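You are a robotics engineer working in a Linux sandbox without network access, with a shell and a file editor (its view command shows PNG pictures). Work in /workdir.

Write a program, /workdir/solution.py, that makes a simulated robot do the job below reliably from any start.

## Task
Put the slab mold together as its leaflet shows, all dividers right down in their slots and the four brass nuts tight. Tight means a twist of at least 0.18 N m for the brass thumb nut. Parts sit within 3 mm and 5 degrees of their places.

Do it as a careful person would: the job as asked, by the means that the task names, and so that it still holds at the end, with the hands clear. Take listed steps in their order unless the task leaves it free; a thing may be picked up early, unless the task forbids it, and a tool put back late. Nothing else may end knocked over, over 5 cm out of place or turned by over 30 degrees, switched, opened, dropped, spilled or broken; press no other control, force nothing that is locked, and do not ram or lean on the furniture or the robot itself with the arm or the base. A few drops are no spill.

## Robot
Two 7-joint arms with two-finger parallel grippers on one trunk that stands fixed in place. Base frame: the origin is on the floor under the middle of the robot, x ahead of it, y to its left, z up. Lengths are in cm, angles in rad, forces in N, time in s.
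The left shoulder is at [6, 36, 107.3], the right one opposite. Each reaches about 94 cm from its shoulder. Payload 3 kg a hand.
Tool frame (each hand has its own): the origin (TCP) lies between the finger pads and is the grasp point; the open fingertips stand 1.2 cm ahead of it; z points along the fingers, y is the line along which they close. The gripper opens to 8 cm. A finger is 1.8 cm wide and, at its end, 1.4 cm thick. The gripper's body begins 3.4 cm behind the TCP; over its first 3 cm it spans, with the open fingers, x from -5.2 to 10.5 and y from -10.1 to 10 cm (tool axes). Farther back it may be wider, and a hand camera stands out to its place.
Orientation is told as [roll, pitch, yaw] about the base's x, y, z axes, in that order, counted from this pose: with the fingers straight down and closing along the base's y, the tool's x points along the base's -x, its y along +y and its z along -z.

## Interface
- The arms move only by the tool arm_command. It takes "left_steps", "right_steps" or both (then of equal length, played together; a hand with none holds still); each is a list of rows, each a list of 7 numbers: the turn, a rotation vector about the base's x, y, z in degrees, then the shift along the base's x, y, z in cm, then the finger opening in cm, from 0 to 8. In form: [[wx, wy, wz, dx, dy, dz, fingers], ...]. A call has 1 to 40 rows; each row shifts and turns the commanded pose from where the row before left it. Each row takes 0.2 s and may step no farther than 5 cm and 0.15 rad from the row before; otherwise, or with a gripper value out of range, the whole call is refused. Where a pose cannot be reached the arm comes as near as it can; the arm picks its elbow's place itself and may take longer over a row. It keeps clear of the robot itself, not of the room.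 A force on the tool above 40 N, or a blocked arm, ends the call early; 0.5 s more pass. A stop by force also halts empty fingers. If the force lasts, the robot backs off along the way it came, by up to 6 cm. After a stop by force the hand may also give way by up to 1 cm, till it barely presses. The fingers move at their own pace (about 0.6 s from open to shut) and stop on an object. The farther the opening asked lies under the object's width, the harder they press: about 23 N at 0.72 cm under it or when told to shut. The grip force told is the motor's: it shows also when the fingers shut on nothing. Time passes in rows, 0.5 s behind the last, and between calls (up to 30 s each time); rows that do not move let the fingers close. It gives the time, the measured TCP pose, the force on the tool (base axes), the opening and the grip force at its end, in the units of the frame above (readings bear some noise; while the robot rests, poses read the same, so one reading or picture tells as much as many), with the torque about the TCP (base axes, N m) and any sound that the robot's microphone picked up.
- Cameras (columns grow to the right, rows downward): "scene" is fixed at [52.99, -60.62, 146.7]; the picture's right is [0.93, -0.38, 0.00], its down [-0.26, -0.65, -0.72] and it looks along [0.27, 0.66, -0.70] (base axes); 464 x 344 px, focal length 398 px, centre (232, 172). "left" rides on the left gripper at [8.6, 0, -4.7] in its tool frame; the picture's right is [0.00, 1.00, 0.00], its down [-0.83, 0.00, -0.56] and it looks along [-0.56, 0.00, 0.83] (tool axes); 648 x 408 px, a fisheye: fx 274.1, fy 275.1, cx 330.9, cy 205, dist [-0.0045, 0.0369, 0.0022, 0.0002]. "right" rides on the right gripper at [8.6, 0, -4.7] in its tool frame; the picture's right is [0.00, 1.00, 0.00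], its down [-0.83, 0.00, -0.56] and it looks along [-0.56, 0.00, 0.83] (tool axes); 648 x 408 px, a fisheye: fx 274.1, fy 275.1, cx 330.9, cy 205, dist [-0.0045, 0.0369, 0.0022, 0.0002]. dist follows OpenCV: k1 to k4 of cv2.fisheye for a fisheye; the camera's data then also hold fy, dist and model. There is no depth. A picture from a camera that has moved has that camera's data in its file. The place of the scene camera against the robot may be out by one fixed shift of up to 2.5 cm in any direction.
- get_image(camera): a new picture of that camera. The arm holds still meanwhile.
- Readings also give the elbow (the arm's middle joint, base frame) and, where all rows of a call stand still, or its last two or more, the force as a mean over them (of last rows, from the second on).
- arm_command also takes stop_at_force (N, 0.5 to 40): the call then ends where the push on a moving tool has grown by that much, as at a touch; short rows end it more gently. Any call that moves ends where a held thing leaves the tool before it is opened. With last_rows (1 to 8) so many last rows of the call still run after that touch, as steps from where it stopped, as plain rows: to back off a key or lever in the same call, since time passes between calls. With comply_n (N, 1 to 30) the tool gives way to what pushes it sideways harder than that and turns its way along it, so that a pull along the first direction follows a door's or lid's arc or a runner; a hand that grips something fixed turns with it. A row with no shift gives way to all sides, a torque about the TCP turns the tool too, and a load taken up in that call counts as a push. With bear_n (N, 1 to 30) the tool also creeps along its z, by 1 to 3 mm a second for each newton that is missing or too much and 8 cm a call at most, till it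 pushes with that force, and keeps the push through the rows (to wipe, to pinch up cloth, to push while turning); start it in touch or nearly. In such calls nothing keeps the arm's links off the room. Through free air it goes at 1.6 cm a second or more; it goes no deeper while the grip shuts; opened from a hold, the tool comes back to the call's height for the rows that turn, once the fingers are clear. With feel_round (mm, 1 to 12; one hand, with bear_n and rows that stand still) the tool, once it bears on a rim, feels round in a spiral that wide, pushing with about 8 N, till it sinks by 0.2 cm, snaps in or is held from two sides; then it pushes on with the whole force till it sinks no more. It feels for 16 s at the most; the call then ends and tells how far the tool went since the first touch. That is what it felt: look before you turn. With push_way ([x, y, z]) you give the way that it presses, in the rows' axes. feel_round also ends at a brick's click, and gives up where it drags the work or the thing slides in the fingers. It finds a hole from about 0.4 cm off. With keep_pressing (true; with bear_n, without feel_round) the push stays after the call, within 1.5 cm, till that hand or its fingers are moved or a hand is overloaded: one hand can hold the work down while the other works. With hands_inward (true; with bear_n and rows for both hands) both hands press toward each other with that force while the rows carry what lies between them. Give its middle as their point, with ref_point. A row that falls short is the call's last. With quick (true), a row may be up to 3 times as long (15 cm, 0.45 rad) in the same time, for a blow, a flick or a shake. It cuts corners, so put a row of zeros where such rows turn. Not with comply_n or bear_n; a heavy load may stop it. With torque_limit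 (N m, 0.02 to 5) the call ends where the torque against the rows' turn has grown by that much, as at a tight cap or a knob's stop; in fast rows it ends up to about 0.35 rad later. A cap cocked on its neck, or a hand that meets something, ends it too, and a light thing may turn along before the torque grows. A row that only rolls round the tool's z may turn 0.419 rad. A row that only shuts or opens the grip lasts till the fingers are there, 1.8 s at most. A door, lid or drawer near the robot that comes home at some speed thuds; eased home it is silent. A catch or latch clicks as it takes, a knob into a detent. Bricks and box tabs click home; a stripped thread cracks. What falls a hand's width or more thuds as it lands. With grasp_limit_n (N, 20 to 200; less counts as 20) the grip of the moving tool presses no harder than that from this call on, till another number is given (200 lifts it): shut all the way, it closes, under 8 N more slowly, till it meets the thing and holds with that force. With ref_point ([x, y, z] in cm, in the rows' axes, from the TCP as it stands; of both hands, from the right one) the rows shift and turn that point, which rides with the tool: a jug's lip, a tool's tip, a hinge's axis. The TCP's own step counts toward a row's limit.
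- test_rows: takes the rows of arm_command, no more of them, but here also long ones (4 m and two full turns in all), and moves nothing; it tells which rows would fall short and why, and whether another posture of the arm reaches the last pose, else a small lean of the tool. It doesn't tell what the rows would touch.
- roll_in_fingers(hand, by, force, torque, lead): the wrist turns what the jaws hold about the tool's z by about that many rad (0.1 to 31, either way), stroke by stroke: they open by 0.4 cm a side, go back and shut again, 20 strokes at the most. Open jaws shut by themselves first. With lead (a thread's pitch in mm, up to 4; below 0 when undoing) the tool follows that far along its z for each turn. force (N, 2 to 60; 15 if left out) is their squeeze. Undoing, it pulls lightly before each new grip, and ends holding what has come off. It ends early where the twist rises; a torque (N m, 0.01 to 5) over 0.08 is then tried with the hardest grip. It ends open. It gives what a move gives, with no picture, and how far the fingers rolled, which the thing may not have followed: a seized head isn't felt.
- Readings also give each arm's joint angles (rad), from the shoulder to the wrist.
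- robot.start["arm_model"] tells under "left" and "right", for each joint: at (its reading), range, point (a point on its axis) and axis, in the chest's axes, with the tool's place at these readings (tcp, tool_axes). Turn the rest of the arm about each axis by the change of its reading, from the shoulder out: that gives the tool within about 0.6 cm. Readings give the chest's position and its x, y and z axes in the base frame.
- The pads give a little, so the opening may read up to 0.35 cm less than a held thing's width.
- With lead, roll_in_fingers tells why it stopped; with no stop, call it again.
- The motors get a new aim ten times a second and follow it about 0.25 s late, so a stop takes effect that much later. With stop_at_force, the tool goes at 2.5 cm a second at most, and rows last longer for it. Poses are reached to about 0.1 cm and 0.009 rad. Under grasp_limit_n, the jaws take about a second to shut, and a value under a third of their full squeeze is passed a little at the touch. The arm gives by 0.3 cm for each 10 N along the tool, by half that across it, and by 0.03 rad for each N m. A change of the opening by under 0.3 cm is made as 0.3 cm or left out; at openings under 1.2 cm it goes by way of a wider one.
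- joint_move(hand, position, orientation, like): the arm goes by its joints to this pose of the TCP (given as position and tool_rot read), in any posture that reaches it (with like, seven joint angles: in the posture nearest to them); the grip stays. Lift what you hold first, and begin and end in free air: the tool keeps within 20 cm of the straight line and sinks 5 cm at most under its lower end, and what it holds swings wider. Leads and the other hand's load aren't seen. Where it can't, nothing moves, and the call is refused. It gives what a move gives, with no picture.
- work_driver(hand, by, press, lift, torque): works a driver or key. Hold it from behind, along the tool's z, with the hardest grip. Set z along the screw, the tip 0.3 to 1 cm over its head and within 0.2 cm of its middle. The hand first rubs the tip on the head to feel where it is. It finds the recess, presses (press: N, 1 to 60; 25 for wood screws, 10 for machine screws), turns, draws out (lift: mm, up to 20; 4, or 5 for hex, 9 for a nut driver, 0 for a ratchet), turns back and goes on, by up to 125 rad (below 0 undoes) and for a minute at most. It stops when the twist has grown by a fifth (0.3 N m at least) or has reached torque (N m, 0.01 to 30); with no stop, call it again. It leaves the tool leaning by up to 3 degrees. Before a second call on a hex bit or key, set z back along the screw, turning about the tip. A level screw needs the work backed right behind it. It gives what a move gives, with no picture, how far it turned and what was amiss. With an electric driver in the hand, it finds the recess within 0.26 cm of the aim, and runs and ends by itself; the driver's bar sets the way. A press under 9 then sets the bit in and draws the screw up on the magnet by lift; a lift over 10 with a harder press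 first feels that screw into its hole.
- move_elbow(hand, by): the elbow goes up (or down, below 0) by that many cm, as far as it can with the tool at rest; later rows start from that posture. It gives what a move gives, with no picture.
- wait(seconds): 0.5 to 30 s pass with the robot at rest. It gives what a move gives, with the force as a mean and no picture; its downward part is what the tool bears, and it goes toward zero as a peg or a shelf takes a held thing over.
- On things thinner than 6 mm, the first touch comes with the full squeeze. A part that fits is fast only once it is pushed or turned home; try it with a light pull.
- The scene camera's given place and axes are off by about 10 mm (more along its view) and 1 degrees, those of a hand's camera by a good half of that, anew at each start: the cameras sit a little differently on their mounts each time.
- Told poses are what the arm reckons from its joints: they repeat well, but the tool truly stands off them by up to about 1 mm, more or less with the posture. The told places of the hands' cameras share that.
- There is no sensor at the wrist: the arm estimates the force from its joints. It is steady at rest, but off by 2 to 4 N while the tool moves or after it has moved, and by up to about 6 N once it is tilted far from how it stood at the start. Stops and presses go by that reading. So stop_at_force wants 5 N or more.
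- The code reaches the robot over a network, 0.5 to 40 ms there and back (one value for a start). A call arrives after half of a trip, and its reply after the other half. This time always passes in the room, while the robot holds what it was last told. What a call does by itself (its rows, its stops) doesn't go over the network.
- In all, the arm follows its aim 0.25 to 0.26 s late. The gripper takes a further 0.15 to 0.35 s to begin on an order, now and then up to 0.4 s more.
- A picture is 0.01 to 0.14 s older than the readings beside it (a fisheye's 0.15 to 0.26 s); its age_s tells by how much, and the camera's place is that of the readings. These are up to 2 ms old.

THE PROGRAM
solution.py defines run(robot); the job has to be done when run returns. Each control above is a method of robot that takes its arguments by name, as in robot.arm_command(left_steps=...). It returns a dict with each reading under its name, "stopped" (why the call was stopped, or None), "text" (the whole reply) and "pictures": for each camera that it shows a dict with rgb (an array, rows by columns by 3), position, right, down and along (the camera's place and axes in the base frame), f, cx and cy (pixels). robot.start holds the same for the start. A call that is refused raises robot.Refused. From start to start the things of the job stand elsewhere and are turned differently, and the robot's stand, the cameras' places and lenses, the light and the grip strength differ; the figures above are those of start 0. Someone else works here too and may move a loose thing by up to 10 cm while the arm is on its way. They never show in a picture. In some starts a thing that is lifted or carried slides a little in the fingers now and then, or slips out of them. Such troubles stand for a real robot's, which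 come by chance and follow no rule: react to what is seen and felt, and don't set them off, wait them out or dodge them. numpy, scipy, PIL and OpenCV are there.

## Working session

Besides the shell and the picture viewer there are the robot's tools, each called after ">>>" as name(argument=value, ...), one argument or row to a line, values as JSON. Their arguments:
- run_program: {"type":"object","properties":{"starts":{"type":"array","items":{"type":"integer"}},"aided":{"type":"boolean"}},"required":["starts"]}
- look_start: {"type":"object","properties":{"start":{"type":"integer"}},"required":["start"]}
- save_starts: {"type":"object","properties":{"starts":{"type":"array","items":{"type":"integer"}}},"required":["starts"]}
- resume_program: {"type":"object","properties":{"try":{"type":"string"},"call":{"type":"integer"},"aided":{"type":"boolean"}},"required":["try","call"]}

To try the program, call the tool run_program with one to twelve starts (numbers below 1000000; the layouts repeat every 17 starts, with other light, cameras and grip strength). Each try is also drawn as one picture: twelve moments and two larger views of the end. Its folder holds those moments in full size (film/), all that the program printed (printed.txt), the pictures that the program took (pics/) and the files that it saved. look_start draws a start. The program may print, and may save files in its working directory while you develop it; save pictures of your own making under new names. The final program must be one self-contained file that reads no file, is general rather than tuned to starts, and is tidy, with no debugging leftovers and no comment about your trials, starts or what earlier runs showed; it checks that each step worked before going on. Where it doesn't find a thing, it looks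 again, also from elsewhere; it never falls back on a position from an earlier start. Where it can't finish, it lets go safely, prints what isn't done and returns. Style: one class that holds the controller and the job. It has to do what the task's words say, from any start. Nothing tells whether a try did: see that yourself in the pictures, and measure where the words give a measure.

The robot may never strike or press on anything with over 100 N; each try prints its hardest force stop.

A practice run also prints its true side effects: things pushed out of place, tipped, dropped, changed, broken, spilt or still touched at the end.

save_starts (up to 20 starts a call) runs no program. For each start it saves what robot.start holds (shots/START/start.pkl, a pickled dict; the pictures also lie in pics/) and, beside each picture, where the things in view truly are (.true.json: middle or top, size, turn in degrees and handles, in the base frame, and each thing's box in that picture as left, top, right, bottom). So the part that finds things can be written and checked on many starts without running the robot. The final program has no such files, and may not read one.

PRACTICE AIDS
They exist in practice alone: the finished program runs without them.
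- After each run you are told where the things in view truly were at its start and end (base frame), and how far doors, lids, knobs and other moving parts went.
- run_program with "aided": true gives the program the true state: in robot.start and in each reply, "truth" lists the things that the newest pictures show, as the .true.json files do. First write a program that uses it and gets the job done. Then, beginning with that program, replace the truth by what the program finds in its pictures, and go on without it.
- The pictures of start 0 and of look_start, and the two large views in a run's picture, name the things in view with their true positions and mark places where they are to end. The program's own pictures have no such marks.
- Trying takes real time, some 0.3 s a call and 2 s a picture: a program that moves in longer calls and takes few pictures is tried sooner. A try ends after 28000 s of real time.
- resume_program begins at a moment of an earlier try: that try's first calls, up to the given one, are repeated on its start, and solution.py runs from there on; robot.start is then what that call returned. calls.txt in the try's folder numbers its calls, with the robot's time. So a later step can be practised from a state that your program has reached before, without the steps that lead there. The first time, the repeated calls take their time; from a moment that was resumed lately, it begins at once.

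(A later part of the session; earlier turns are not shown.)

```bash
cd /workdir && cat src/e_job.py; cat dev/build.py dev/tail.py dev/x_nut.py
```

```text
    # ------------------------------------------------------------------ keeping track

    def sweep(self, xs, ys):
        """Pictures from straight above the crossings of these lines, each by the hand of its side."""
        views = []
        for hand, side in sorted(SIDE.items(), reverse=True):
            own = [y for y in ys if side * (y - 6) > -3]
            for k, x in enumerate(xs):
                for y in own[::-side * (-1) ** k]:
                    frame = tool((x, y, self.table + 20), 0)
                    frame = tool(frame[:3, 3], self.wrist_middle(hand, frame) - 2.2 * side, .5)
                    if self.spare_reach(hand, frame) > 2 and self.travel(hand, frame, 8.):
                        views.append(self.look(hand, ARM_SPREAD))
        return views

    def survey(self):
        """Finds the base, calibrates the cameras on it, then finds the parts and whatever else stands about."""
        views = self.sweep((63, 80), (-26, -15, -4, 7, 20, 32, 44, 56))
        self.base = self.thing('base', self.find_base(views))
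        self.things = [self.base]
        x, y, _ = self.base.link.frame[:3, 3]
        for hand, side in SIDE.items():
            for back, yaw, lean in ((6, -1.57, 0), (8, 0, -.35), (12, 0, .17), (8, 1.05, 0)):
                frame = tool((x - back, np.clip(y + 5 * side, *sorted((0, 36 * side))), self.table + 17), yaw * side, lean)
                if self.spare_reach(hand, frame) > 1.5 and self.travel(hand, frame):
                    views.append(self.look(hand, ARM_SPREAD))
        self.calibrate(views)
        self.find_parts(views)
        self.find_parts(views)
        self.map_clutter(views)
        feet = np.vstack([apply(self.where(thing), thing.shape.points)[:, :2] for thing in self.things])
        self.ground = cv2.convexHull(np.float32(feet))

    def search(self, lost=()):
        """Looks over the table anew, from places that change each time, for things that are not where they were."""
        self.searches += 1
        shift = (0, 4, -4)[self.searches % 3]
        views = self.sweep((63 + abs(shift), 80 + shift), np.arange(-26, 57, 11.5) + shift)
        for thing in lost:
            self.forget(thing)
        self.render(views)
        for thing in [thing for thing in self.things if thing.carrier is None and thing is not self.base]:
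            if self.coloured(self.nearest_views(views, self.where(thing)[:3, 3], 6), thing)[0] < .6:
                self.forget(thing)
        self.find_parts(views)

    def measure(self, views, things, searches=(8, 4, 2)):
        """Fits things to new pictures; tells whether the first matches. One that doesn't match keeps its pose."""
        before = [(thing.link.frame, thing.link.belief) for thing in things]
        self.fit(views, things, searches)
        for thing, poses in zip(things, before):
            thing.matches = thing.match > .2 and thing.shown > 15
            if not thing.matches:
                thing.link.frame, thing.link.belief = poses
        return things[0].matches

    def fitted(self, *kinds):
        """The parts in the mold, or those of some kinds."""
        return [thing for thing in self.things if thing.slot is not None and (thing.kind in kinds or not kinds)]

    def measure_mold(self, hand, frame):
        """Measures the mold with the arm in nearly the posture that it will have at this tool pose."""
        views, centre = [], self.where(self.base)[:3, 3]
        for share in (1, 0):
            frames = [pose(np.r_[part * share * (centre - frame[:3, 3])[:2], self.table + TRAVEL + 2 - frame[2, 3]])
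                      @ frame for part in (1, .7, .4, 0)]
            self.travel(hand, max(frames, key=lambda frame: min(self.spare_reach(hand, frame), 1.5)))
            views.append(self.look(hand))
        return self.measure(views, [self.base] + self.fitted(), (8, 4, 2, 2))

    def rest(self, part, carrier, frame, spread):
        part.carrier = carrier
        part.link = link(frame if carrier is None else inv(self.where(carrier)) @ frame, spread)

    # ------------------------------------------------------------------ taking and setting down

    def approach(self, plan):
        """Puts the open fingers round the part, looking at it on the way; False if it isn't as it was."""
        part, hand = plan.part, plan.hand
        planned = self.grip_pose(self.where(part), plan.grasp, plan.skew)
        over = raised(planned, self.table + TRAVEL - 3.5 - planned[2, 3])
        if not self.travel(hand, over, self.clear_opening(part, plan.skew)):
            return False
        for searches in ((12, 6, 3, 2), (5, 2)):
            view = self.look(hand)
            things = [part] + [self.base] * (part.slot is not None)
            if not self.measure([view], things, searches):
                self.search([part])
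                return False
            frame = self.grip_pose(self.where(part), plan.grasp, plan.skew)
            if norm((frame - planned)[:3, 3]) > 1:
                return False
            if not (self.move(hand, raised(frame, max(0, self.aim[hand][2, 3] - frame[2, 3])))
                    and self.move(hand, frame, step=.5, stop_at_force=10)):
                return False
        return True

    def pick(self, plan):
        """Takes the part and lifts it; True once the camera sees it in the fingers."""
        part, hand = plan.part, plan.hand
        if not self.approach(plan):
            return False
        width = self.grip(hand, 0.)
        if abs(width + .1 - np.ptp(part.shape.bounds[:, 1])) < .4:
            part.carrier, part.slot, part.link, part.grasp = hand, None, link(np.eye(4), GRASPED), link(inv(plan.grasp))
            if self.rise(hand) and self.holds(hand, part):
                return True
        self.give_up(hand, part)
        return False

    def holds(self, hand, part):
        """Measures how the part sits in the fingers now; False if it is gone."""
        return self.measure([self.look(hand)], [part])

    def give_up(self, hand, part):
        self.forget(part)
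        self.grip(hand, self.clear_opening(part))
        self.search()

    @staticmethod
    def hold_at(part, frame):
        """The tool pose that brings the held part to this pose."""
        return frame @ inv(part.link.frame @ part.grasp.frame)

    def release(self, hand, part, carrier, frame, spread):
        self.grip(hand, self.clear_opening(part))
        self.rest(part, carrier, frame, spread)
        self.rise(hand)

    def set_down(self, plan):
        """Stands the held part at the plan's goal, on the table or on the base."""
        part, hand = plan.part, plan.hand
        if not (self.travel(hand, self.hold_at(part, raised(plan.goal, 5))) and self.holds(hand, part)):
            return self.give_up(hand, part)
        self.move(hand, self.hold_at(part, raised(plan.goal, 1)), step=.5, stop_at_force=10)
        self.move(hand, self.hold_at(part, raised(plan.goal, -.08)), step=.15, stop_at_force=8)
        self.release(hand, part, self.base if plan.goal[2, 3] > self.table + 1 else None, plan.goal, ON_TABLE)

    # ------------------------------------------------------------------ fitting parts into the mold

    def slots(self, kind):
        """Where parts of a kind belong, in the base's frame, the ones nearer to the robot first."""
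        frames = {'long': [level(0, s * STUD_Y, PLATE, (1 - s) * np.pi / 2) for s in (1, -1)],
                  'short': [level(s * SHORT_X, 0, PLATE, -s * np.pi / 2) for s in (1, -1)],
                  'blue': [level(0, s * BLUE_Y, PLATE) for s in (1, -1)],
                  'yellow': [level(x, 0, PLATE, np.pi / 2) for x in YELLOW_X],
                  'nut': [level(a * STUD_X, b * STUD_Y, PLATE + WALL) for a in (1, -1) for b in (1, -1)]}[kind]
        return sorted(frames, key=lambda frame: round((self.where(self.base) @ frame)[0, 3]))

    def seat(self, part, slot):
        """The part's pose in its slot, shifted to where the grooves that take its ends have come to stand."""
        if part.kind in TAKER:
            ends = []
            for end in apply(slot, part.shape.bounds * (1, 0, 0)):
                wall = min(self.fitted(TAKER[part.kind]), key=lambda wall: norm(wall.slot[:3, 3] - end))
                ends.append(apply(wall.link.frame @ inv(wall.slot), end + (0, 0, WALL))[:2])
            slot = level(*np.mean(ends, 0), PLATE, np.arctan2(*(ends[1] - ends[0])[::-1]))
        return self.where(self.base) @ slot

    def miss(self, part, frame):
        """How far the two ends of the held part's foot are off this pose, in its axes."""
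        ends = part.shape.bounds * (.92, 0, 0)
        return apply(inv(frame) @ self.where(part), ends) - ends

    def line_up(self, hand, part, frame):
        """Brings the held part to a pose, correcting the aim till the arm's reading is as near as it gets."""
        goal = self.hold_at(part, frame)
        self.move(hand, goal, step=.6, stop_at_force=10)
        for attempt in range(14):
            self.reading = self.robot.wait(seconds=.5)
            miss = self.miss(part, frame)
            if abs(miss[:, :2]).max() < .025 + .003 * attempt and abs(miss[:, 2]).max() < .15:
                break
            self.move(hand, self.aim[hand] @ pose(*.7 * twist(inv(self.tool_pose(hand)) @ goal).reshape(2, 3)))

    def lower(self, hand, part, frame, force=8):
        """Lowers the held part straight down to the height of a pose, or till it meets something."""
        return self.move(hand, raised(self.aim[hand], (frame - self.where(part))[2, 3]), step=.2, stop_at_force=force)

    def insert(self, hand, part, slot):
        """Lowers the held wall or divider into its slot."""
        entry = STUD_TOP - PLATE if part.kind == 'long' else WALL
        for attempt in range(5):
            if not (self.measure_mold(hand, self.hold_at(part, self.where(self.base) @ slot)) and self.holds(hand, part)):
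                return False
            seat = self.seat(part, slot)
            self.line_up(hand, part, raised(seat, entry + .5))
            for height in (entry - .6, entry - 2.6, -.05):
                self.lower(hand, part, raised(seat, height))
                if not self.holds(hand, part):
                    return False
                if self.miss(part, raised(seat, height))[:, 2].max() > .3:
                    break
            else:
                return True
        return False

    def install(self, kind, slot):
        """Fills one slot."""
        turns = {'blue': 2, 'yellow': 2, 'nut': 8}.get(kind, 1)
        variants = [slot @ pose(turn=(0, 0, 2 * np.pi * k / turns)) for k in range(turns)]
        for _ in range(12):
            loose = [thing for thing in self.things if thing.kind == kind and thing.slot is None]
            if not loose:
                self.search()
                continue
            goals = [(0, self.where(self.base) @ variant) for variant in variants]
            plans = [plan for part in loose if (plan := self.plan(part, goals, kind == 'nut'))]
            if not plans:
                self.shift(loose)
                continue
            plan = min(plans, key=lambda plan: plan.cost)
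            part, hand, variant = plan.part, plan.hand, variants[plan.index]
            if not self.pick(plan):
                continue
            if (self.screw_on if kind == 'nut' else self.insert)(hand, part, variant):
                self.release(hand, part, self.base, self.where(self.base) @ variant, IN_MOLD)
                part.slot = variant
                return
            raise RuntimeError('insert failed')
        raise RuntimeError(f'a {NAME[kind]} could not be put in')

    def shift(self, parts, avoid=()):
        """Moves the handiest of these parts to a free place within easy reach."""
        plans = [plan for part in parts if (plan := self.plan(part, self.resting_places(part, avoid)))]
        if not plans:
            raise RuntimeError(f'a {NAME[parts[0].kind]} is out of reach')
        plan = min(plans, key=lambda plan: plan.cost)
        if self.pick(plan):
            self.set_down(plan)

    def screw_on(self, hand, part, slot):
        raise RuntimeError('no screwing yet')

    # ------------------------------------------------------------------ moving the base

    def lane(self, goal):
        start = self.where(self.base)
        return [pose(share * (goal - start)[:3, 3]) @ start for share in np.linspace(0, 1, 6)[1:]]

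    def working_place(self):
        """A pose of the base, drawn toward the robot, at which the hand nearer to the nuts reaches all studs."""
        nuts = [self.where(thing)[1, 3] for thing in self.things if thing.kind == 'nut']
        hand, places = 'left' if sum(nuts) >= 0 else 'right', []
        for x, y in product(np.arange(0, 15.1, .5), range(-8, 9, 2)):
            frame = pose((-x, y, 0)) @ self.where(self.base)
            spare = min(self.spare_reach(hand, tool((frame @ slot)[:3, 3], 0)) for slot in self.slots('nut'))
            blocking = sum({'short': 1, 'nut': 2, 'long': 4}.get(thing.kind, 30) for thing in self.blocking(frame))
            places.append((.1 * x + .5 * abs(y) + 8 * max(0, 1.8 - spare) + blocking, frame))
        return min(places, key=lambda place: place[0])[1]

    def blocking(self, goal):
        lane = self.lane(goal)
        return [thing for thing in self.things if thing.carrier is None and thing is not self.base
                and self.in_way(thing, self.where(thing), lane)]

    def slide_base(self, goal):
        """Clears the way, takes the mold by its nearer long wall and slides it to the goal."""
        for _ in range(12):
            if norm((self.where(self.base) - goal)[:2, 3]) < .6:
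                return
            if parts := [thing for thing in self.blocking(goal) if thing.kind != 'holder']:
                self.shift(parts, self.lane(goal))
                continue
            wall = min(self.fitted('long'), key=lambda wall: self.where(wall)[0, 3])
            plan = self.plan(wall, [(0, goal @ wall.link.frame)])
            if plan is None:
                break
            if self.approach(plan):
                self.grip(plan.hand, 0.)
                carried = inv(self.aim[plan.hand]) @ self.where(self.base)
                self.move(plan.hand, goal @ inv(carried), step=.6)
                slid = level(*(self.tool_pose(plan.hand) @ carried)[:2, 3], self.table, heading(goal))
                self.rest(self.base, None, slid, BASE_SPREAD)
                self.grip(plan.hand, self.clear_opening(wall))
                self.rise(plan.hand)
                self.measure([self.look(plan.hand)], [self.base] + self.fitted(), (12, 6, 3, 2))
        raise RuntimeError('the base could not be slid to its place')

    # ------------------------------------------------------------------ the job

    def steps(self):
        near, far = self.slots('long')
        home = self.where(self.base)
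        yield 'the first long wall', lambda: self.install('long', near)
        yield 'drawing the base within reach', lambda: self.slide_base(self.working_place())
        yield 'the second long wall', lambda: self.install('long', far)
        for kind in ('short', 'blue', 'yellow', 'nut'):
            for number, slot in enumerate(self.slots(kind), 1):
                yield f'{NAME[kind]} {number}', lambda kind=kind, slot=slot: self.install(kind, slot)
        yield 'putting the mold back', lambda: self.slide_base(home)


"""build.py [key=value ...]: solution.py = src + dev tail; 'final' builds the clean program"""
import sys,glob,os
src=''.join(open(f).read() for f in sorted(glob.glob('/workdir/src/[a-y]_*.py')))
open('/workdir/dev/sol.py','w').write(src)
if sys.argv[1:]==['final']: out=src+open('/workdir/src/z_run.py').read()
else:
    cfg={}
    for a in sys.argv[1:]:
        k,v=a.split('='); cfg[k]=int(v) if v.lstrip('-').isdigit() else v
    if 'resume' in cfg:
        r,k=cfg['resume'].split(':'); cfg['resume']=f'/workdir/runs/{r}/ck{k}.pkl'
        import pickle; print('resume try',r,'call',pickle.load(open(cfg['resume'],'rb'))['_call'])
    extra=open(cfg['extra']).read() if 'extra' in cfg else ''
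    out=src+open('/workdir/dev/tail.py').read().replace('#CFG#',repr(cfg)).replace('#EXTRA#',extra)
compile(out,'solution.py','exec'); open('/workdir/solution.py','w').write(out)


# ---- development tail (never part of the final program)
import pickle, time, traceback, os, functools
CFG = #CFG#
np.set_printoptions(precision=2, suppress=True, linewidth=200)
LOG = open('log.txt', 'w')
class Proxy:
    def __init__(s, r): s.r, s.start, s.n, s.t, s.pic = r, r.start, 0, 0, 0; s.Refused = r.Refused; s.rec = []
    def __getattr__(s, name):
        def call(**k):
            s.n += 1
            try: r = getattr(s.r, name)(**k)
            except s.Refused as e: log('REFUSED', name, e); raise
            s.t = r.get('time', s.t)
            if name == 'get_image': s.pic = s.n
            if r.get('stopped'): log('STOP', name, r['stopped'][:150].replace('the force on the tool changed by as much as was asked; the commanded pose now lies on the row', 'force'))
            extra = [l for l in r.get('text', '').split('\n') if name != 'get_image' and l.strip() and not l.startswith(('left_', 'right_', 'chest', 'time:')) and 'joints allow' not in l and not (r.get('stopped') and r['stopped'] in l)]
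            if extra: log('TEXT', ' | '.join(extra)[:600])
            return r
        return call
PX = None
def log(*a):
    LOG.write('%d %.0fs %s\n' % (PX.n, PX.t, ' '.join(str(x) for x in a))); LOG.flush()
def tw(T): return (twist(T) * [1, 1, 1, 57.3, 57.3, 57.3]).round(2)
def wrap(name, show):
    f = getattr(MoldBuilder, name)
    def g(self, *a, **k):
        r = f(self, *a, **k)
        try: show(self, r, *a, **k)
        except Exception as e: log('logfail', name, repr(e))
        return r
    setattr(MoldBuilder, name, g)
def s_fit(m, ms, views, things, searches=None):
    m._ms = ms
def fm(a): return '[' + ' '.join('%.2f' % x for x in np.ravel(a)) + ']'
def s_measure(m, r, views, parts, searches=None):
    p = parts[0]
    rel = tw(p.link.frame if not isinstance(p.carrier, str) else inv(p.link.belief) @ p.link.frame)
    out = '%s[%s] m%.2f n%d %s' % (p.kind, p.carrier if isinstance(p.carrier, str) else 'T' if p.carrier is None else 'B', p.match, p.shown, fm(rel))
    log('  measure', r, out, *['%s%.0f/%d%s' % (t.kind[0], 100 * t.match, t.shown, '' if t.matches else '!') + (fm(tw(inv(t.link.belief) @ t.link.frame)[[0, 1, 2, 5]]) if CFG.get('v') else '') for t in parts[1:]])
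    if CFG.get('draw', 1):
        os.makedirs('fit', exist_ok=True)
        for v in views:
            im = cv2.resize(np.uint8(v.image.clip(0, 255)), None, fx=2, fy=2, interpolation=cv2.INTER_CUBIC)
            for e in m._ms:
                if e.view is v:
                    for u, x, w in zip(e.found - e.across * e.miss[:, None], e.miss, e.weight):
                        cv2.circle(im, tuple(int(c) for c in (u + .5) * 2), 1, (0, 0, 255) if w < .2 else (0, 255, 0) if abs(x) < 1 else (255, 0, 0), -1)
            cv2.imwrite('fit/%d_%s.jpg' % (v._n, v.hand), im[:, :, ::-1])
def s_approach(m, r, plan):
    m._grasp = plan.grasp
    log('approach', r, plan.part.kind, plan.hand, 'cost %.1f' % plan.cost, 'off %.1f lean %.0f skew %.2f' % (plan.grasp[0, 3], np.degrees(np.arcsin(plan.grasp[2, 0])), plan.skew), m.where(plan.part)[:3, 3])
_measure = MoldBuilder.measure
def measure(m, views, things, searches=(8, 4, 2)):
    if CFG.get('dump'):
        os.makedirs('dump', exist_ok=True)
        d = {k: v for k, v in m.__dict__.items() if k not in ('robot', '_ms', 'clutter', 'reading')}
        d['reading'] = {k: v for k, v in m.reading.items() if k != 'pictures'}
        vs = [Record(**{**v.__dict__, 'image': np.float16(v.image), 'classes': None}) for v in views]
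        pickle.dump((d, vs, things, searches), open('dump/%04d.pkl' % PX.n, 'wb'))
    return _measure(m, views, things, searches)
MoldBuilder.measure = measure
wrap('fit', s_fit); wrap('measure', s_measure); wrap('approach', s_approach)
wrap('look', lambda m, r, *a: setattr(r, '_n', PX.pic))
wrap('line_up', lambda m, r, hand, part, frame: log('  lined up', fm(m.miss(part, frame))))
wrap('lower', lambda m, r, hand, part, frame, *a: log('  lowered', r, fm(m.miss(part, frame)), 'h %.2f' % (frame[2, 3] - m.table - PLATE), 'F', m.reading[hand + '_ft_force'], 'M', m.reading[hand + '_moment']))
wrap('grip', lambda m, r, hand, opening: log('grip', hand, '%.1f' % opening, r, m.reading[hand + '_gripper_force']))
wrap('follow', lambda m, r, hand, poses, *a, **k: r or log('NOT ARRIVED', hand, poses[-1][:3, 3], m.reading[hand + '_position'], m.reading[hand + '_joint angles'] if not m.reading['stopped'] else '', m.reading[hand + '_ft_force']))
wrap('find_parts', lambda m, r, v: log('found', 'missing', m.missing(), ' '.join('%s(%.0f,%.0f)%.0f' % (t.kind[0], *m.where(t)[:2, 3], 100 * t.match) for t in m.things if t.carrier is None)))
wrap('search', lambda m, r, *a: log('SEARCH done'))
#EXTRA#
def dump(m, name):
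    d = {k: v for k, v in m.__dict__.items() if k not in ('robot', 'reading', 'view', '_ms')}
    pickle.dump(d, open(name, 'wb'))
def run(robot):
    global PX
    PX = Proxy(robot); t0 = time.time(); first = 0; name = 'survey'
    try:
        if CFG.get('resume'):
            m = MoldBuilder.__new__(MoldBuilder); m.__dict__.update(pickle.load(open(CFG['resume'], 'rb')))
            m.robot, m.reading, first, PX.n = PX, robot.start, m._step, m._call
            m.shapes = mold_shapes()
            for t in m.things: t.shape = m.shapes[t.kind]
        else:
            m = MoldBuilder(PX); m.survey(); m._home = m.where(m.base)
        keep = m.base.link.frame; m.base.link.frame = m._home; steps = list(m.steps()); m.base.link.frame = keep
        for k, (name, step) in enumerate(steps):
            if k < first: continue
            m._step, m._call = k, PX.n; dump(m, 'ck%d.pkl' % k); log('=== STEP', k, name)
            if k == CFG.get('stop'): break
            step()
        else: name = 'ALL DONE'
        if CFG.get('then'): globals()[CFG['then']](m)
    except Exception as e:
        log('FAILED', traceback.format_exc()); name += ' ' + repr(e)
    log('end', name); print(name, 'real %.0f' % (time.time() - t0))
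def screw_on(m, hand, part, slot):
    r = m.robot
    m.measure_mold(hand, m.hold_at(part, m.where(m.base) @ slot)); m.holds(hand, part)
    seat = m.seat(part, slot)
    m.line_up(hand, part, raised(seat, 1.3 + .5))
    m.lower(hand, part, raised(seat, .8))
    m.holds(hand, part)
    def st(tag): log(tag, fm(twist(inv(seat) @ m.tool_pose(hand))[:3]), 'yaw %.2f' % heading(m.tool_pose(hand)), 'F', m.reading[hand + '_ft_force'], 'M', m.reading[hand + '_moment'], 'w', m.reading[hand + '_grip_width'], [l for l in m.reading['text'].split('\n') if 'allow' in l])
    st('touch')
    for k in range(8):
        m.reading = r.roll_in_fingers(hand=hand, by=6.28 if k < 2 else 12.56, force=15, torque=.3, lead=1.5)
        st('rolled'); m.aim[hand] = m.tool_pose(hand); m.opening[hand] = m.reading[hand + '_grip_width']
        if k == 0: m.rest(part, m.base, raised(seat, 1.1), (.1, .1, .5, .01, .01, .01))
        m.measure([m.look(hand)], [part], (14, 8, 4, 2))
    raise RuntimeError('end')
MoldBuilder.screw_on = screw_on
```

```bash
cd /workdir; ls; ls runs | tail -30; nproc; free -g
```

```text
dev
pics
runs
shots
solution.py
src
src_v1
start0
v
002_start3
003_start0
004_start0
005_start0
006_start0
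007_start0
007_start1
007_start10
007_start12
007_start13
007_start14
007_start16
007_start3
007_start4
007_start6
007_start8
007_start9
008_start0
009_start0
009_start3
010_start0
010_start3
010_start8
011_start0
2
               total        used        free      shared  buff/cache   available
Mem:               3           0           2           0           0           3
Swap:              0           0           0
```

View /workdir/start0/pics/000_scene.png

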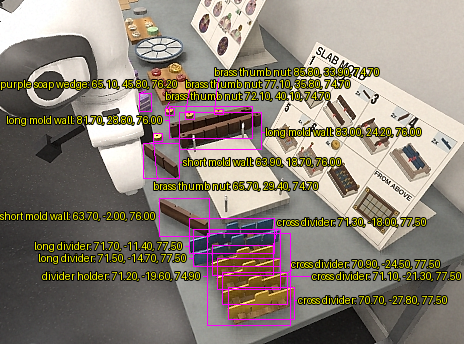

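```bash
cd /workdir && cat runs/010_start0/log.txt | cut -c1-220 | sed -n 1,140p; ls runs/010_start0; ls v | tail -30
```

```text
101 119s found missing [] b(80,7)81 l(82,29)73 l(83,24)57 s(64,19)87 s(64,-2)80 b(72,-11)67 b(71,-15)76 y(71,-18)73 y(71,-28)75 y(71,-21)72 y(71,-25)71 n(72,40)76 n(77,36)77 n(66,30)79 n(86,34)75 h(71,-20)37
101 119s found missing [] b(80,7)81 l(82,29)73 l(83,24)57 s(64,19)87 s(64,-2)80 b(72,-11)67 b(71,-15)76 y(71,-18)73 y(71,-28)75 y(71,-21)72 y(71,-25)71 n(72,40)76 n(77,36)77 n(66,30)79 n(86,34)75 h(71,-20)37
101 119s === STEP 0 the first long wall
108 162s   measure True long[T] m0.63 n403 [81.66 28.93 73.99 -0.07 0.11 -1.88]
112 167s   measure True long[T] m0.70 n248 [81.65 28.91 74.03 -0.06 0.10 -1.99]
114 169s approach True long left cost 2.5 off 0.0 lean 0 skew 0.00 [81.65 28.91 74.03]
115 171s grip left 0.0 1.8 23.1
119 176s   measure True long[left] m0.62 n190 [0.10 -0.00 0.02 0.00 0.06 0.08]
127 185s   measure True base[T] m0.69 n879 [79.91 6.89 73.87 0.16 -0.10 90.00]
129 186s   measure True long[left] m0.58 n204 [0.11 0.00 0.01 0.01 0.07 0.05]
149 205s   lined up [-0.04 0.02 -0.06 -0.04 -0.00 0.06]
150 207s   lowered True [0.00 -0.04 -0.05 0.00 -0.06 0.07] h 4.71 F [-2.2, -0.2, 0.3] M [0.15, -0.21, 0.18]
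152 208s   measure True long[left] m0.61 n202 [0.11 0.01 0.00 0.01 0.17 0.06]
153 211s   lowered True [0.03 -0.05 -0.06 0.03 -0.07 0.10] h 2.71 F [-2.4, -0.6, -0.6] M [0.1, -0.27, 0.2]
155 212s   measure True long[left] m0.57 n204 [0.11 0.01 0.01 0.00 0.13 0.02]
156 216s   lowered True [-0.00 -0.06 0.16 -0.00 -0.08 0.25] h -0.04 F [-3.6, -1.5, 5.2] M [0.19, -0.21, 0.08]
158 217s   measure True long[left] m0.48 n201 [0.11 -0.01 0.01 0.01 0.09 -0.10]
159 220s grip left 3.0 3.01 0.1
161 222s === STEP 1 drawing the base within reach
167 230s   measure True short[T] m0.89 n268 [63.81 18.65 73.92 0.16 0.15 -67.06]
171 235s   measure True short[T] m0.59 n270 [63.85 18.56 73.88 -0.25 0.14 -67.15]
173 237s approach True short left cost -1.5 off 0.0 lean 0 skew 0.00 [63.85 18.56 73.88]
174 239s grip left 0.0 1.21 23.1
178 244s   measure True short[left] m0.77 n197 [0.07 0.00 -0.11 0.06 0.40 -0.01]
184 249s   measure True short[left] m0.78 n198 [0.07 0.00 -0.12 0.08 0.36 0.00]
187 256s grip left 2.4 2.39 0.1
195 268s   measure True short[T] m0.65 n266 [63.62 -2.04 73.91 -0.13 -0.07 124.87]
199 273s   measure True short[T] m0.64 n173 [63.65 -2.11 73.94 -0.07 0.26 124.89]
201 275s approach True short left cost 4.2 off 4.1 lean -15 skew 0.00 [63.65 -2.11 73.94]
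202 277s grip left 0.0 1.21 23.3
206 281s   measure True short[left] m0.85 n99 [-0.06 -0.00 -0.05 0.02 -0.07 -0.01]
212 288s   measure True short[left] m0.85 n108 [-0.06 0.00 -0.05 0.01 -0.08 -0.02]
215 294s grip left 2.4 2.39 0.1
221 301s   measure True long[B] m0.69 n402 [-0.01 6.94 2.28 -0.03 0.01 -0.05] b77/451
225 306s   measure True long[B] m0.59 n264 [-0.02 6.90 2.27 -0.26 0.14 0.09] b68/139
227 307s approach True long left cost 0.9 off 0.0 lean 0 skew 0.00 [73.06  6.81 76.21]
228 310s grip left 0.0 1.8 22.8
230 317s grip left 3.0 3.01 0.1
234 322s   measure True base[T] m0.31 n520 [66.28 6.80 74.16 -0.08 -0.10 89.97] l81/404
234 322s === STEP 2 the second long wall
240 330s   measure True long[T] m0.69 n396 [82.93 24.25 73.91 -0.02 0.13 2.57]
244 336s   measure True long[T] m0.68 n280 [83.01 24.19 73.92 -0.79 -0.14 2.54]
246 337s approach True long left cost 2.0 off -0.0 lean -5 skew 0.00 [83.01 24.19 73.92]
247 339s grip left 0.0 1.8 23.1
251 344s   measure True long[left] m0.70 n222 [-0.02 0.01 0.11 0.08 0.31 0.01]
259 353s   measure True base[T] m0.72 n324 [66.54 6.83 73.86 0.07 0.01 90.23] l63/1519
261 354s   measure True long[left] m0.70 n222 [-0.02 -0.00 0.12 0.06 0.31 -0.01]
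281 374s   lined up [-0.00 -0.05 0.04 -0.00 0.04 0.02]
282 375s   lowered True [-0.01 0.03 -0.01 -0.01 0.06 -0.03] h 4.69 F [-2.3, 0.7, -1.1] M [-0.17, -0.15, 0.01]
284 376s   measure True long[left] m0.68 n224 [-0.02 0.00 0.12 0.06 0.29 -0.05]
285 379s   lowered True [-0.01 0.01 0.05 -0.01 0.07 0.04] h 2.69 F [-1.0, -1.6, -1.1] M [0.1, -0.02, 0.02]
287 380s   measure True long[left] m0.72 n221 [-0.02 0.00 0.12 0.05 0.22 -0.06]
288 384s   lowered True [-0.04 0.06 0.17 -0.04 0.15 0.18] h -0.06 F [-1.7, 0.6, 5.1] M [0.0, -0.04, 0.05]
290 385s   measure True long[left] m0.68 n223 [-0.03 -0.00 0.13 0.04 0.09 -0.00]
291 388s grip left 3.0 3.01 0.1
293 391s === STEP 3 short wall 1
297 394s   measure True short[B] m0.71 n288 [-0.03 2.00 2.28 -0.20 -0.22 179.94]
301 399s   measure True short[B] m0.63 n271 [-0.08 1.99 2.27 0.22 -0.26 179.89]
303 401s approach True short left cost 3.2 off -0.0 lean -5 skew 0.00 [64.56  6.71 76.18]
304 403s grip left 0.0 1.21 23.2
308 407s   measure True short[left] m0.83 n199 [0.11 0.00 0.21 0.18 -0.30 -0.01]
316 415s   measure True base[T] m0.82 n821 [66.51 6.82 73.90 0.12 -0.08 90.28] l86/1284 l90/1269
318 417s   measure True short[left] m0.86 n193 [0.11 -0.00 0.20 0.11 -0.26 0.03]
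336 435s   lined up [0.00 -0.02 -0.01 0.00 -0.02 -0.10]
337 437s   lowered True [-0.01 -0.03 0.09 -0.01 -0.03 -0.00] h 3.45 F [-2.3, -1.8, 2.2] M [0.31, -0.24, 0.09]
339 438s   measure True short[left] m0.82 n169 [0.15 -0.00 0.18 -0.02 -0.03 0.07]
340 441s   lowered True [-0.08 -0.02 0.05 -0.08 -0.02 -0.08] h 1.45 F [-2.1, -1.5, 1.1] M [0.26, -0.23, 0.07]
342 442s   measure True short[left] m0.74 n142 [0.14 0.00 0.18 -0.03 -0.06 0.01]
343 444s   lowered True [0.04 -0.03 0.16 0.04 -0.00 0.08] h 0.00 F [-1.5, 0.0, 1.9] M [0.02, -0.36, 0.04]
345 446s   measure True short[left] m0.57 n105 [0.14 -0.01 0.18 -0.00 -0.03 0.02]
346 448s grip left 2.4 2.39 0.0
348 451s === STEP 4 short wall 2
354 458s   measure True short[B] m0.69 n274 [0.04 -2.08 2.24 -0.07 0.01 0.08]
358 462s   measure True short[B] m0.66 n263 [-0.02 -2.06 2.26 0.09 0.36 0.01]
360 464s approach True short left cost 1.3 off 0.0 lean 0 skew 0.00 [68.59  6.82 76.17]
361 466s grip left 0.0 1.21 23.1
365 470s   measure True short[left] m0.80 n201 [0.09 0.00 0.16 -0.00 0.34 -0.01]
373 478s   measure True base[T] m0.78 n773 [66.50 6.90 73.92 -0.02 0.00 90.27] l90/1207 l93/1150 s90/633
375 480s   measure True short[left] m0.87 n209 [0.09 -0.00 0.17 0.07 0.50 0.03]
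381 488s   lined up [-0.02 0.00 0.04 -0.02 -0.02 0.00]
382 490s   lowered True [0.00 -0.02 -0.00 0.00 -0.04 -0.04] h 3.46 F [-0.9, -1.9, -1.1] M [0.29, -0.24, 0.0]
384 491s   measure True short[left] m0.75 n173 [0.06 0.00 0.19 0.08 0.16 -0.01]
385 493s   lowered True [-0.07 -0.01 0.05 -0.07 -0.02 -0.06] h 1.46 F [-1.5, 0.1, 1.3] M [0.02, -0.14, -0.02]
387 494s   measure True short[left] m0.73 n133 [0.05 0.00 0.19 0.01 0.18 -0.04]
388 497s   lowered True [-0.10 -0.01 0.15 -0.10 -0.01 0.08] h 0.01 F [-0.7, -1.4, 1.8] M [0.08, -0.01, -0.07]
390 498s   measure True short[left] m0.77 n118 [0.05 0.01 0.20 0.01 0.22 -0.09]
391 500s grip left 2.4 2.39 0.0
393 503s === STEP 5 long divider 1
398 510s   measure True blue[T] m0.68 n521 [71.44 -14.72 74.51 -0.09 0.30 176.46]
402 515s   measure True blue[T] m0.55 n247 [71.41 -14.71 74.49 0.12 -0.01 176.42]
404 517s approach True blue right cost 1.3 off 0.0 lean 0 skew 0.00 [ 71.41 -14.71  74.49]
405 519s grip right 0.0 0.31 22.6
409 523s   measure True blue[right] m0.50 n210 [0.05 -0.07 0.02 0.03 -0.03 0.14]
417 532s   measure True base[T] m0.45 n54 [66.54 6.75 73.89 -0.03 0.04 89.94] l56/1275 l86/1339 s84/627 s78/390
419 534s   measure True blue[right] m0.62 n200 [0.04 -0.07 0.02 -0.15 -0.03 0.15]
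431 546s   lined up [-0.04 0.02 -0.00 -0.04 0.01 -0.02]
432 548s   lowered True [-0.04 -0.01 0.05 -0.04 -0.02 0.03] h 3.43 F [0.1, 2.1, 1.4] M [-0.25, 0.0, 0.14]
434 549s   measure True blue[right] m0.61 n182 [0.05 -0.08 0.02 0.55 -0.03 0.25]
435 552s   lowered True [0.03 0.07 -0.02 0.03 0.03 -0.04] h 1.43 F [-0.1, 0.8, 0.7] M [-0.21, -0.07, 0.03]
437 553s   measure True blue[right] m0.53 n189 [0.05 -0.08 0.02 0.43 -0.03 0.26]
438 555s   lowered True [-0.01 0.10 0.04 -0.01 0.06 0.02] h -0.02 F [0.7, 0.8, 2.5] M [-0.18, -0.02, 0.02]
440 556s   measure True blue[right] m0.27 n211 [0.04 -0.08 0.02 0.17 -0.04 0.31]
441 558s grip right 1.5 1.49 0.0
443 561s === STEP 6 long divider 2
449 570s   measure True blue[T] m0.73 n526 [71.58 -11.44 74.55 -0.05 0.17 176.45]
453 575s   measure True blue[T] m0.78 n448 [71.62 -11.40 74.49 0.14 -0.05 176.60]
455 576s approach True blue right cost 0.7 off 0.0 lean 0 skew 0.00 [ 71.62 -11.4   74.49]
456 578s grip right 0.0 0.31 22.6
460 582s   measure True blue[right] m0.60 n209 [0.05 -0.07 0.05 -0.11 -0.03 0.16]
468 591s   measure True base[T] m0.43 n42 [66.47 6.74 73.89 -0.03 0.06 89.92] l57/1324 l86/1301 s78/554 s64/367 b49/836
470 593s   measure True blue[right] m0.66 n210 [0.04 -0.07 0.05 -0.12 -0.01 0.16]
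490 612s   lined up [-0.01 0.03 0.02 -0.02 -0.03 0.03]
491 614s   lowered True [-0.06 0.06 0.04 -0.06 0.06 -0.14] h 3.42 F [1.4, 1.1, 0.3] M [-0.23, -0.26, 0.17]
493 615s   measure True blue[right] m0.57 n198 [0.05 -0.09 0.05 0.48 0.01 0.28]
494 617s   lowered True [0.03 0.19 0.12 0.03 0.15 -0.05] h 1.42 F [3.4, 1.2, 1.5] M [-0.21, -0.2, 0.2]
496 618s   measure True blue[right] m0.50 n195 [0.03 -0.08 0.06 0.58 -0.00 0.13]
497 621s   lowered True [-0.00 0.17 0.17 -0.00 0.17 0.03] h -0.03 F [2.8, 0.9, 1.8] M [-0.15, -0.09, 0.13]
499 622s   measure True blue[right] m0.24 n212 [0.03 -0.08 0.06 0.08 -0.01 0.26]
500 624s grip right 1.5 1.49 0.0
502 627s === STEP 7 cross divider 1
508 635s   measure True yellow[T] m0.34 n206 [70.69 -27.90 74.50 -0.10 0.22 176.52]
512 640s   measure True yellow[T] m0.51 n175 [70.71 -27.89 74.56 0.03 -0.11 176.47]
514 641s approach True yellow right cost 1.4 off 0.0 lean 0 skew 0.00 [ 70.71 -27.89  74.56]
515 643s grip right 0.0 0.31 22.6
519 647s   measure True yellow[right] m0.52 n204 [0.04 -0.06 -0.04 0.07 -0.12 0.18]
525 653s   measure True base[T] m0.65 n611 [66.54 6.82 73.91 0.03 0.05 90.31] l78/892 l92/1282 s58/526 s73/528 b59/952 b33/923
527 655s   measure True yellow[right] m0.37 n205 [0.04 -0.07 -0.04 0.13 0.00 0.25]
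549 676s   lined up [-0.02 0.01 -0.00 -0.02 0.02 0.05]
550 678s   lowered True [0.02 0.00 -0.04 0.02 0.01 0.01] h 3.44 F [0.1, 1.0, 1.6] M [0.04, -0.08, 0.06]
552 679s   measure True yellow[right] m0.27 n182 [0.04 -0.05 -0.04 0.13 0.00 0.04]
553 682s   lowered True [0.00 0.02 -0.11 0.00 0.08 -0.06] h 1.44 F [-0.4, 0.4, 0.5] M [-0.07, -0.12, 0.04]
555 683s   measure True yellow[right] m0.35 n171 [0.04 -0.05 -0.04 0.17 0.00 0.07]
556 685s   lowered True [-0.03 -0.02 0.09 -0.03 0.03 0.12] h -0.01 F [0.2, 0.3, 4.1] M [-0.1, -0.02, 0.06]
558 686s   measure True yellow[right] m0.42 n116 [0.04 -0.05 -0.04 0.02 0.00 0.08]
559 689s grip right 1.5 1.49 0.0
561 692s === STEP 8 cross divider 2
565 696s   measure True yellow[T] m0.29 n205 [70.86 -24.63 74.50 0.03 0.14 176.44]
569 700s   measure True yellow[T] m0.49 n171 [70.90 -24.62 74.54 0.00 -0.10 176.48]
571 702s approach True yellow right cost 1.8 off 0.0 lean 0 skew 0.00 [ 70.9  -24.62  74.54]
572 704s grip right 0.0 0.31 22.7
calls.txt
ck0.pkl
ck1.pkl
ck10.pkl
ck11.pkl
ck2.pkl
ck3.pkl
ck4.pkl
ck5.pkl
ck6.pkl
ck7.pkl
ck8.pkl
ck9.pkl
dump
film
film.png
fit
log.txt
pics
printed.txt
solution.py
a.png
b.png
b0.png
b8.png
h0.png
h1.png
h10.png
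h12.png
h13.png
h14.png
h16.png
h3.png
h4.png
h6.png
h8.png
h9.png
lay.png
m0.png
m1.png
```

```bash
cd /workdir && cut -c1-330 runs/011_start0/log.txt; echo; grep -n "STEP 5" -A45 runs/010_start8/log.txt | cut -c1-200
```

```text
716 0s === STEP 11 nut 1
723 871s   measure True nut[T] m0.67 n82 [65.71 29.39 73.80 0.32 0.06 17.42]
727 878s   measure True nut[T] m0.39 n122 [65.77 29.23 73.83 0.02 0.00 13.19]
729 879s approach True nut left cost 1.1 off 0.0 lean 0 skew 0.00 [65.77 29.23 73.83]
730 882s grip left 0.0 2.54 23.3
734 886s   measure True nut[left] m0.46 n77 [0.05 0.03 0.05 0.01 0.05 -0.01]
740 892s   measure True base[T] m0.75 n327 [66.45 6.87 73.91 0.04 0.02 90.20] l61/706 l86/737 s70/479 s42/152 b59/365 b51/307 y59/451 y75/260 y52/315 y52/272
742 894s   measure True nut[left] m0.50 n61 [0.17 0.02 -0.01 0.02 -0.04 -0.00]
752 905s   lined up [0.03 -0.03 0.04 0.03 -0.03 0.03]
753 907s STOP arm_command stopped in row 6 (left hand): force's line, as far along as th
753 907s NOT ARRIVED left [59.52 17.93 82.09] [59.59, 17.9, 82.8]  [-1.5, -0.1, 0.3]
753 907s   lowered False [0.04 -0.03 0.53 0.04 -0.03 0.52] h 4.85 F [-1.5, -0.1, 0.3] M [0.16, -0.07, -0.11]
755 908s   measure True nut[left] m0.41 n71 [0.09 0.00 0.03 0.01 0.01 -0.00]
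755 908s touch [0.07 -0.20 2.68] yaw 1.83 F [-1.5, -0.2, 0.3] M [0.17, -0.07, -0.1] w 2.54 []
756 936s TEXT fingers rolled: 6.283 | strokes: 4
756 936s rolled [0.15 -0.09 2.64] yaw 1.83 F [-1.1, 0.0, 1.4] M [-0.08, -0.22, -0.02] w 4.0 []
758 938s   measure True nut[B] m0.52 n118 [11.19 6.87 6.56 -0.06 0.47 -90.01]
759 966s TEXT fingers rolled: 6.283 | strokes: 4
759 966s rolled [0.13 -0.13 2.71] yaw 1.83 F [-1.0, -0.4, 0.6] M [0.01, -0.18, -0.05] w 3.89 []
761 968s   measure True nut[B] m0.46 n105 [11.19 6.88 6.44 0.08 -0.08 -90.04]
762 1018s TEXT fingers rolled: 12.566 | strokes: 6
762 1018s rolled [0.12 -0.16 2.72] yaw 1.83 F [-1.2, -2.1, 2.5] M [0.14, -0.22, -0.11] w 3.85 []
764 1020s   measure True nut[B] m0.37 n103 [11.16 6.85 5.94 -0.04 0.62 -89.88]
765 1078s TEXT fingers rolled: 12.566 | strokes: 7
765 1078s rolled [-0.07 -0.12 2.54] yaw -0.49 F [-3.0, -0.6, 1.1] M [0.08, -0.31, 0.09] w 3.85 []
767 1079s   measure False nut[B] m0.10 n85 [11.16 6.85 5.94 -0.04 0.62 -89.88]
768 1130s TEXT fingers rolled: 12.566 | strokes: 5
768 1130s rolled [0.10 -0.12 2.46] yaw -0.49 F [-2.4, -1.8, -0.7] M [0.26, -0.34, -0.12] w 3.87 []
770 1131s   measure False nut[B] m0.11 n72 [11.16 6.85 5.94 -0.04 0.62 -89.88]
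771 1168s STOP roll_in_fingers the twist at the wrist rose to the torque asked for
771 1168s TEXT fingers rolled: 5.271 | strokes: 4
771 1168s rolled [-0.01 -0.09 2.51] yaw 0.53 F [0.4, -1.2, 1.4] M [0.12, -0.04, 0.1] w 3.85 []
773 1169s   measure True nut[B] m0.44 n87 [11.18 6.99 5.44 0.15 -0.56 -90.45]
774 1198s STOP roll_in_fingers the twist at the wrist rose to the torque asked for
774 1198s TEXT fingers rolled: 1.937 | strokes: 4
774 1198s rolled [0.13 0.00 2.42] yaw 1.60 F [-1.8, -0.5, -0.4] M [0.02, -0.13, 0.01] w 3.85 []
776 1199s   measure False nut[B] m0.12 n79 [11.18 6.99 5.44 0.15 -0.56 -90.45]
777 1261s TEXT fingers rolled: 11.467 | strokes: 8
777 1261s rolled [0.16 0.07 2.54] yaw -0.44 F [-1.7, -0.5, -0.6] M [-0.03, -0.23, 0.05] w 3.83 []
779 1262s   measure False nut[B] m0.19 n77 [11.18 6.99 5.44 0.15 -0.56 -90.45]
779 1262s FAILED Traceback (most recent call last):
  File "solution.py", line 1178, in run
    step()
    ~~~~^^
  File "solution.py", line 1067, in <lambda>
    yield f'{NAME[kind]} {number}', lambda kind=kind, slot=slot: self.install(kind, slot)
                                                                 ~~~~~~~~~~~~^^^^^^^^^^^^
  File "solution.py", line 993, in install
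    if (self.screw_on if kind == 'nut' else self.insert)(hand, part, variant):
       ~~~~~~~~~~~~~~~~~~~~~~~~~~~~~~~~~~~~~~~~~~~~~~~~~^^^^^^^^^^^^^^^^^^^^^
  File "solution.py", line 1156, in screw_on
    raise RuntimeError('end')
RuntimeError: end

779 1262s end nut 1 RuntimeError('end')

88:385 512s === STEP 5 long divider 1
89-390 522s   measure True blue[T] m0.72 n517 [82.20 -12.50 74.49 -0.16 -0.30 178.95]
90-394 527s   measure True blue[T] m0.60 n295 [82.24 -12.52 74.44 -0.12 0.41 178.87]
91-396 528s approach True blue right cost 2.2 off 0.0 lean -5 skew 0.00 [ 82.24 -12.52  74.44]
92-397 530s grip right 0.0 0.31 26.9
93-401 535s   measure True blue[right] m0.46 n235 [-0.06 0.14 -0.01 -0.13 0.03 -0.06]
94-409 544s   measure True base[T] m0.58 n53 [66.29 6.90 73.90 0.01 0.02 89.36] l58/1225 l92/1226 s62/271 s79/624
95-411 546s   measure True blue[right] m0.41 n190 [-0.08 0.16 0.01 -0.68 -0.02 -0.09]
96-437 571s   lined up [-0.01 0.02 0.02 -0.01 -0.05 -0.07]
97-438 572s   lowered True [-0.08 0.08 0.36 -0.08 -0.00 0.20] h 3.43 F [-3.5, 1.3, 2.0] M [0.14, -0.46, -0.13]
98-440 574s   measure True blue[right] m0.51 n205 [-0.11 0.18 0.04 -0.65 -0.08 -0.31]
99-441 577s STOP arm_command stopped in row 12 (right hand): force's line, as far along as 
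100-441 577s NOT ARRIVED right [64.32  6.83 82.34] [64.39, 6.8, 83.07]  [-2.9, 1.4, -2.2]
101-441 577s   lowered False [-0.01 0.10 0.51 -0.01 0.07 0.37] h 1.43 F [-2.9, 1.4, -2.2] M [-0.03, -0.26, -0.19]
102-443 578s   measure True blue[right] m0.29 n226 [0.04 0.10 -0.00 -0.18 -0.00 -0.49]
103-451 584s   measure True base[T] m0.52 n48 [66.32 6.92 73.88 0.01 0.01 89.47] l57/1234 l91/1311 s68/321 s73/645
104-453 586s   measure True blue[right] m0.66 n196 [-0.08 0.10 0.10 -0.44 -0.04 -0.40]
105-465 599s   lined up [0.01 0.02 -0.05 0.01 -0.04 -0.00]
106-466 600s   lowered True [0.04 0.03 -0.04 0.04 -0.03 0.01] h 3.42 F [-3.3, -0.1, -2.7] M [0.21, -0.18, -0.3]
107-468 602s   measure True blue[right] m0.37 n232 [0.09 0.09 -0.04 -0.23 -0.01 -0.41]
108-469 604s STOP arm_command stopped in row 11 (right hand): force's line, as far along as 
109-469 604s NOT ARRIVED right [64.39  6.83 82.5 ] [64.39, 6.92, 83.06]  [-3.3, 1.3, -1.1]
110-469 604s   lowered False [0.14 0.14 0.56 0.14 0.08 0.46] h 1.42 F [-3.3, 1.3, -1.1] M [-0.19, -0.27, -0.11]
111-471 606s   measure True blue[right] m0.30 n236 [0.11 0.10 -0.06 -0.16 0.01 -0.49]
112-479 612s   measure True base[T] m0.57 n50 [66.30 6.94 73.89 0.02 0.00 89.43] l57/1218 l91/1304 s60/291 s78/636
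113-481 614s   measure True blue[right] m0.45 n188 [0.32 0.07 -0.22 -0.47 -0.17 -0.42]
114-495 628s   lined up [0.02 0.01 -0.04 0.02 0.04 0.04]
115-496 630s   lowered True [0.02 0.05 0.03 0.02 0.08 0.10] h 3.42 F [-5.3, 3.4, -3.8] M [-0.14, -0.45, -0.11]
116-498 631s   measure True blue[right] m0.38 n218 [0.41 0.07 -0.29 -0.28 -0.16 -0.34]
117-499 634s STOP arm_command stopped in row 11 (right hand): force's line, as far along as 
118-499 634s NOT ARRIVED right [64.43  7.36 82.24] [64.33, 7.32, 83.05]  [-2.8, 3.2, -0.8]
119-499 634s   lowered False [0.09 0.05 0.74 0.09 0.03 0.67] h 1.42 F [-2.8, 3.2, -0.8] M [-0.2, -0.26, -0.08]
120-501 635s   measure True blue[right] m0.27 n224 [0.42 0.06 -0.30 -0.09 -0.19 -0.29]
121-509 642s   measure True base[T] m0.57 n54 [66.32 6.93 73.90 0.00 0.01 89.44] l58/1217 l92/1273 s59/325 s73/635
122-511 644s   measure True blue[right] m0.40 n176 [0.42 0.07 -0.30 -0.44 -0.19 -0.44]
123-529 662s   lined up [-0.04 -0.04 -0.01 -0.04 0.02 0.03]
124-530 664s   lowered True [-0.02 -0.02 -0.10 -0.02 0.04 -0.06] h 3.43 F [-2.5, 0.6, -1.0] M [0.12, -0.36, -0.12]
125-532 665s   measure True blue[right] m0.38 n220 [0.31 0.08 -0.22 -0.26 -0.14 -0.40]
126-533 667s STOP arm_command stopped in row 10 (right hand): force's line, as far along as 
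127-533 667s NOT ARRIVED right [64.38  7.41 82.44] [64.39, 7.39, 83.07]  [-2.4, 0.7, -1.4]
128-533 667s   lowered False [-0.13 0.03 0.70 -0.13 0.07 0.63] h 1.43 F [-2.4, 0.7, -1.4] M [0.04, -0.13, -0.13]
129-535 668s   measure True blue[right] m0.26 n225 [0.40 0.06 -0.28 -0.09 -0.18 -0.29]
130-543 675s   measure True base[T] m0.54 n50 [66.32 6.92 73.89 0.01 0.00 89.45] l58/1213 l92/1260 s65/308 s86/654
131-545 677s   measure True blue[right] m0.47 n184 [0.31 0.07 -0.22 -0.46 -0.13 -0.45]
132-559 691s   lined up [0.01 0.00 -0.03 0.01 0.03 -0.03]
133-560 693s   lowered True [-0.01 0.04 0.03 -0.01 0.07 0.03] h 3.42 F [-3.2, 2.3, -1.2] M [-0.24, -0.18, -0.01]
```

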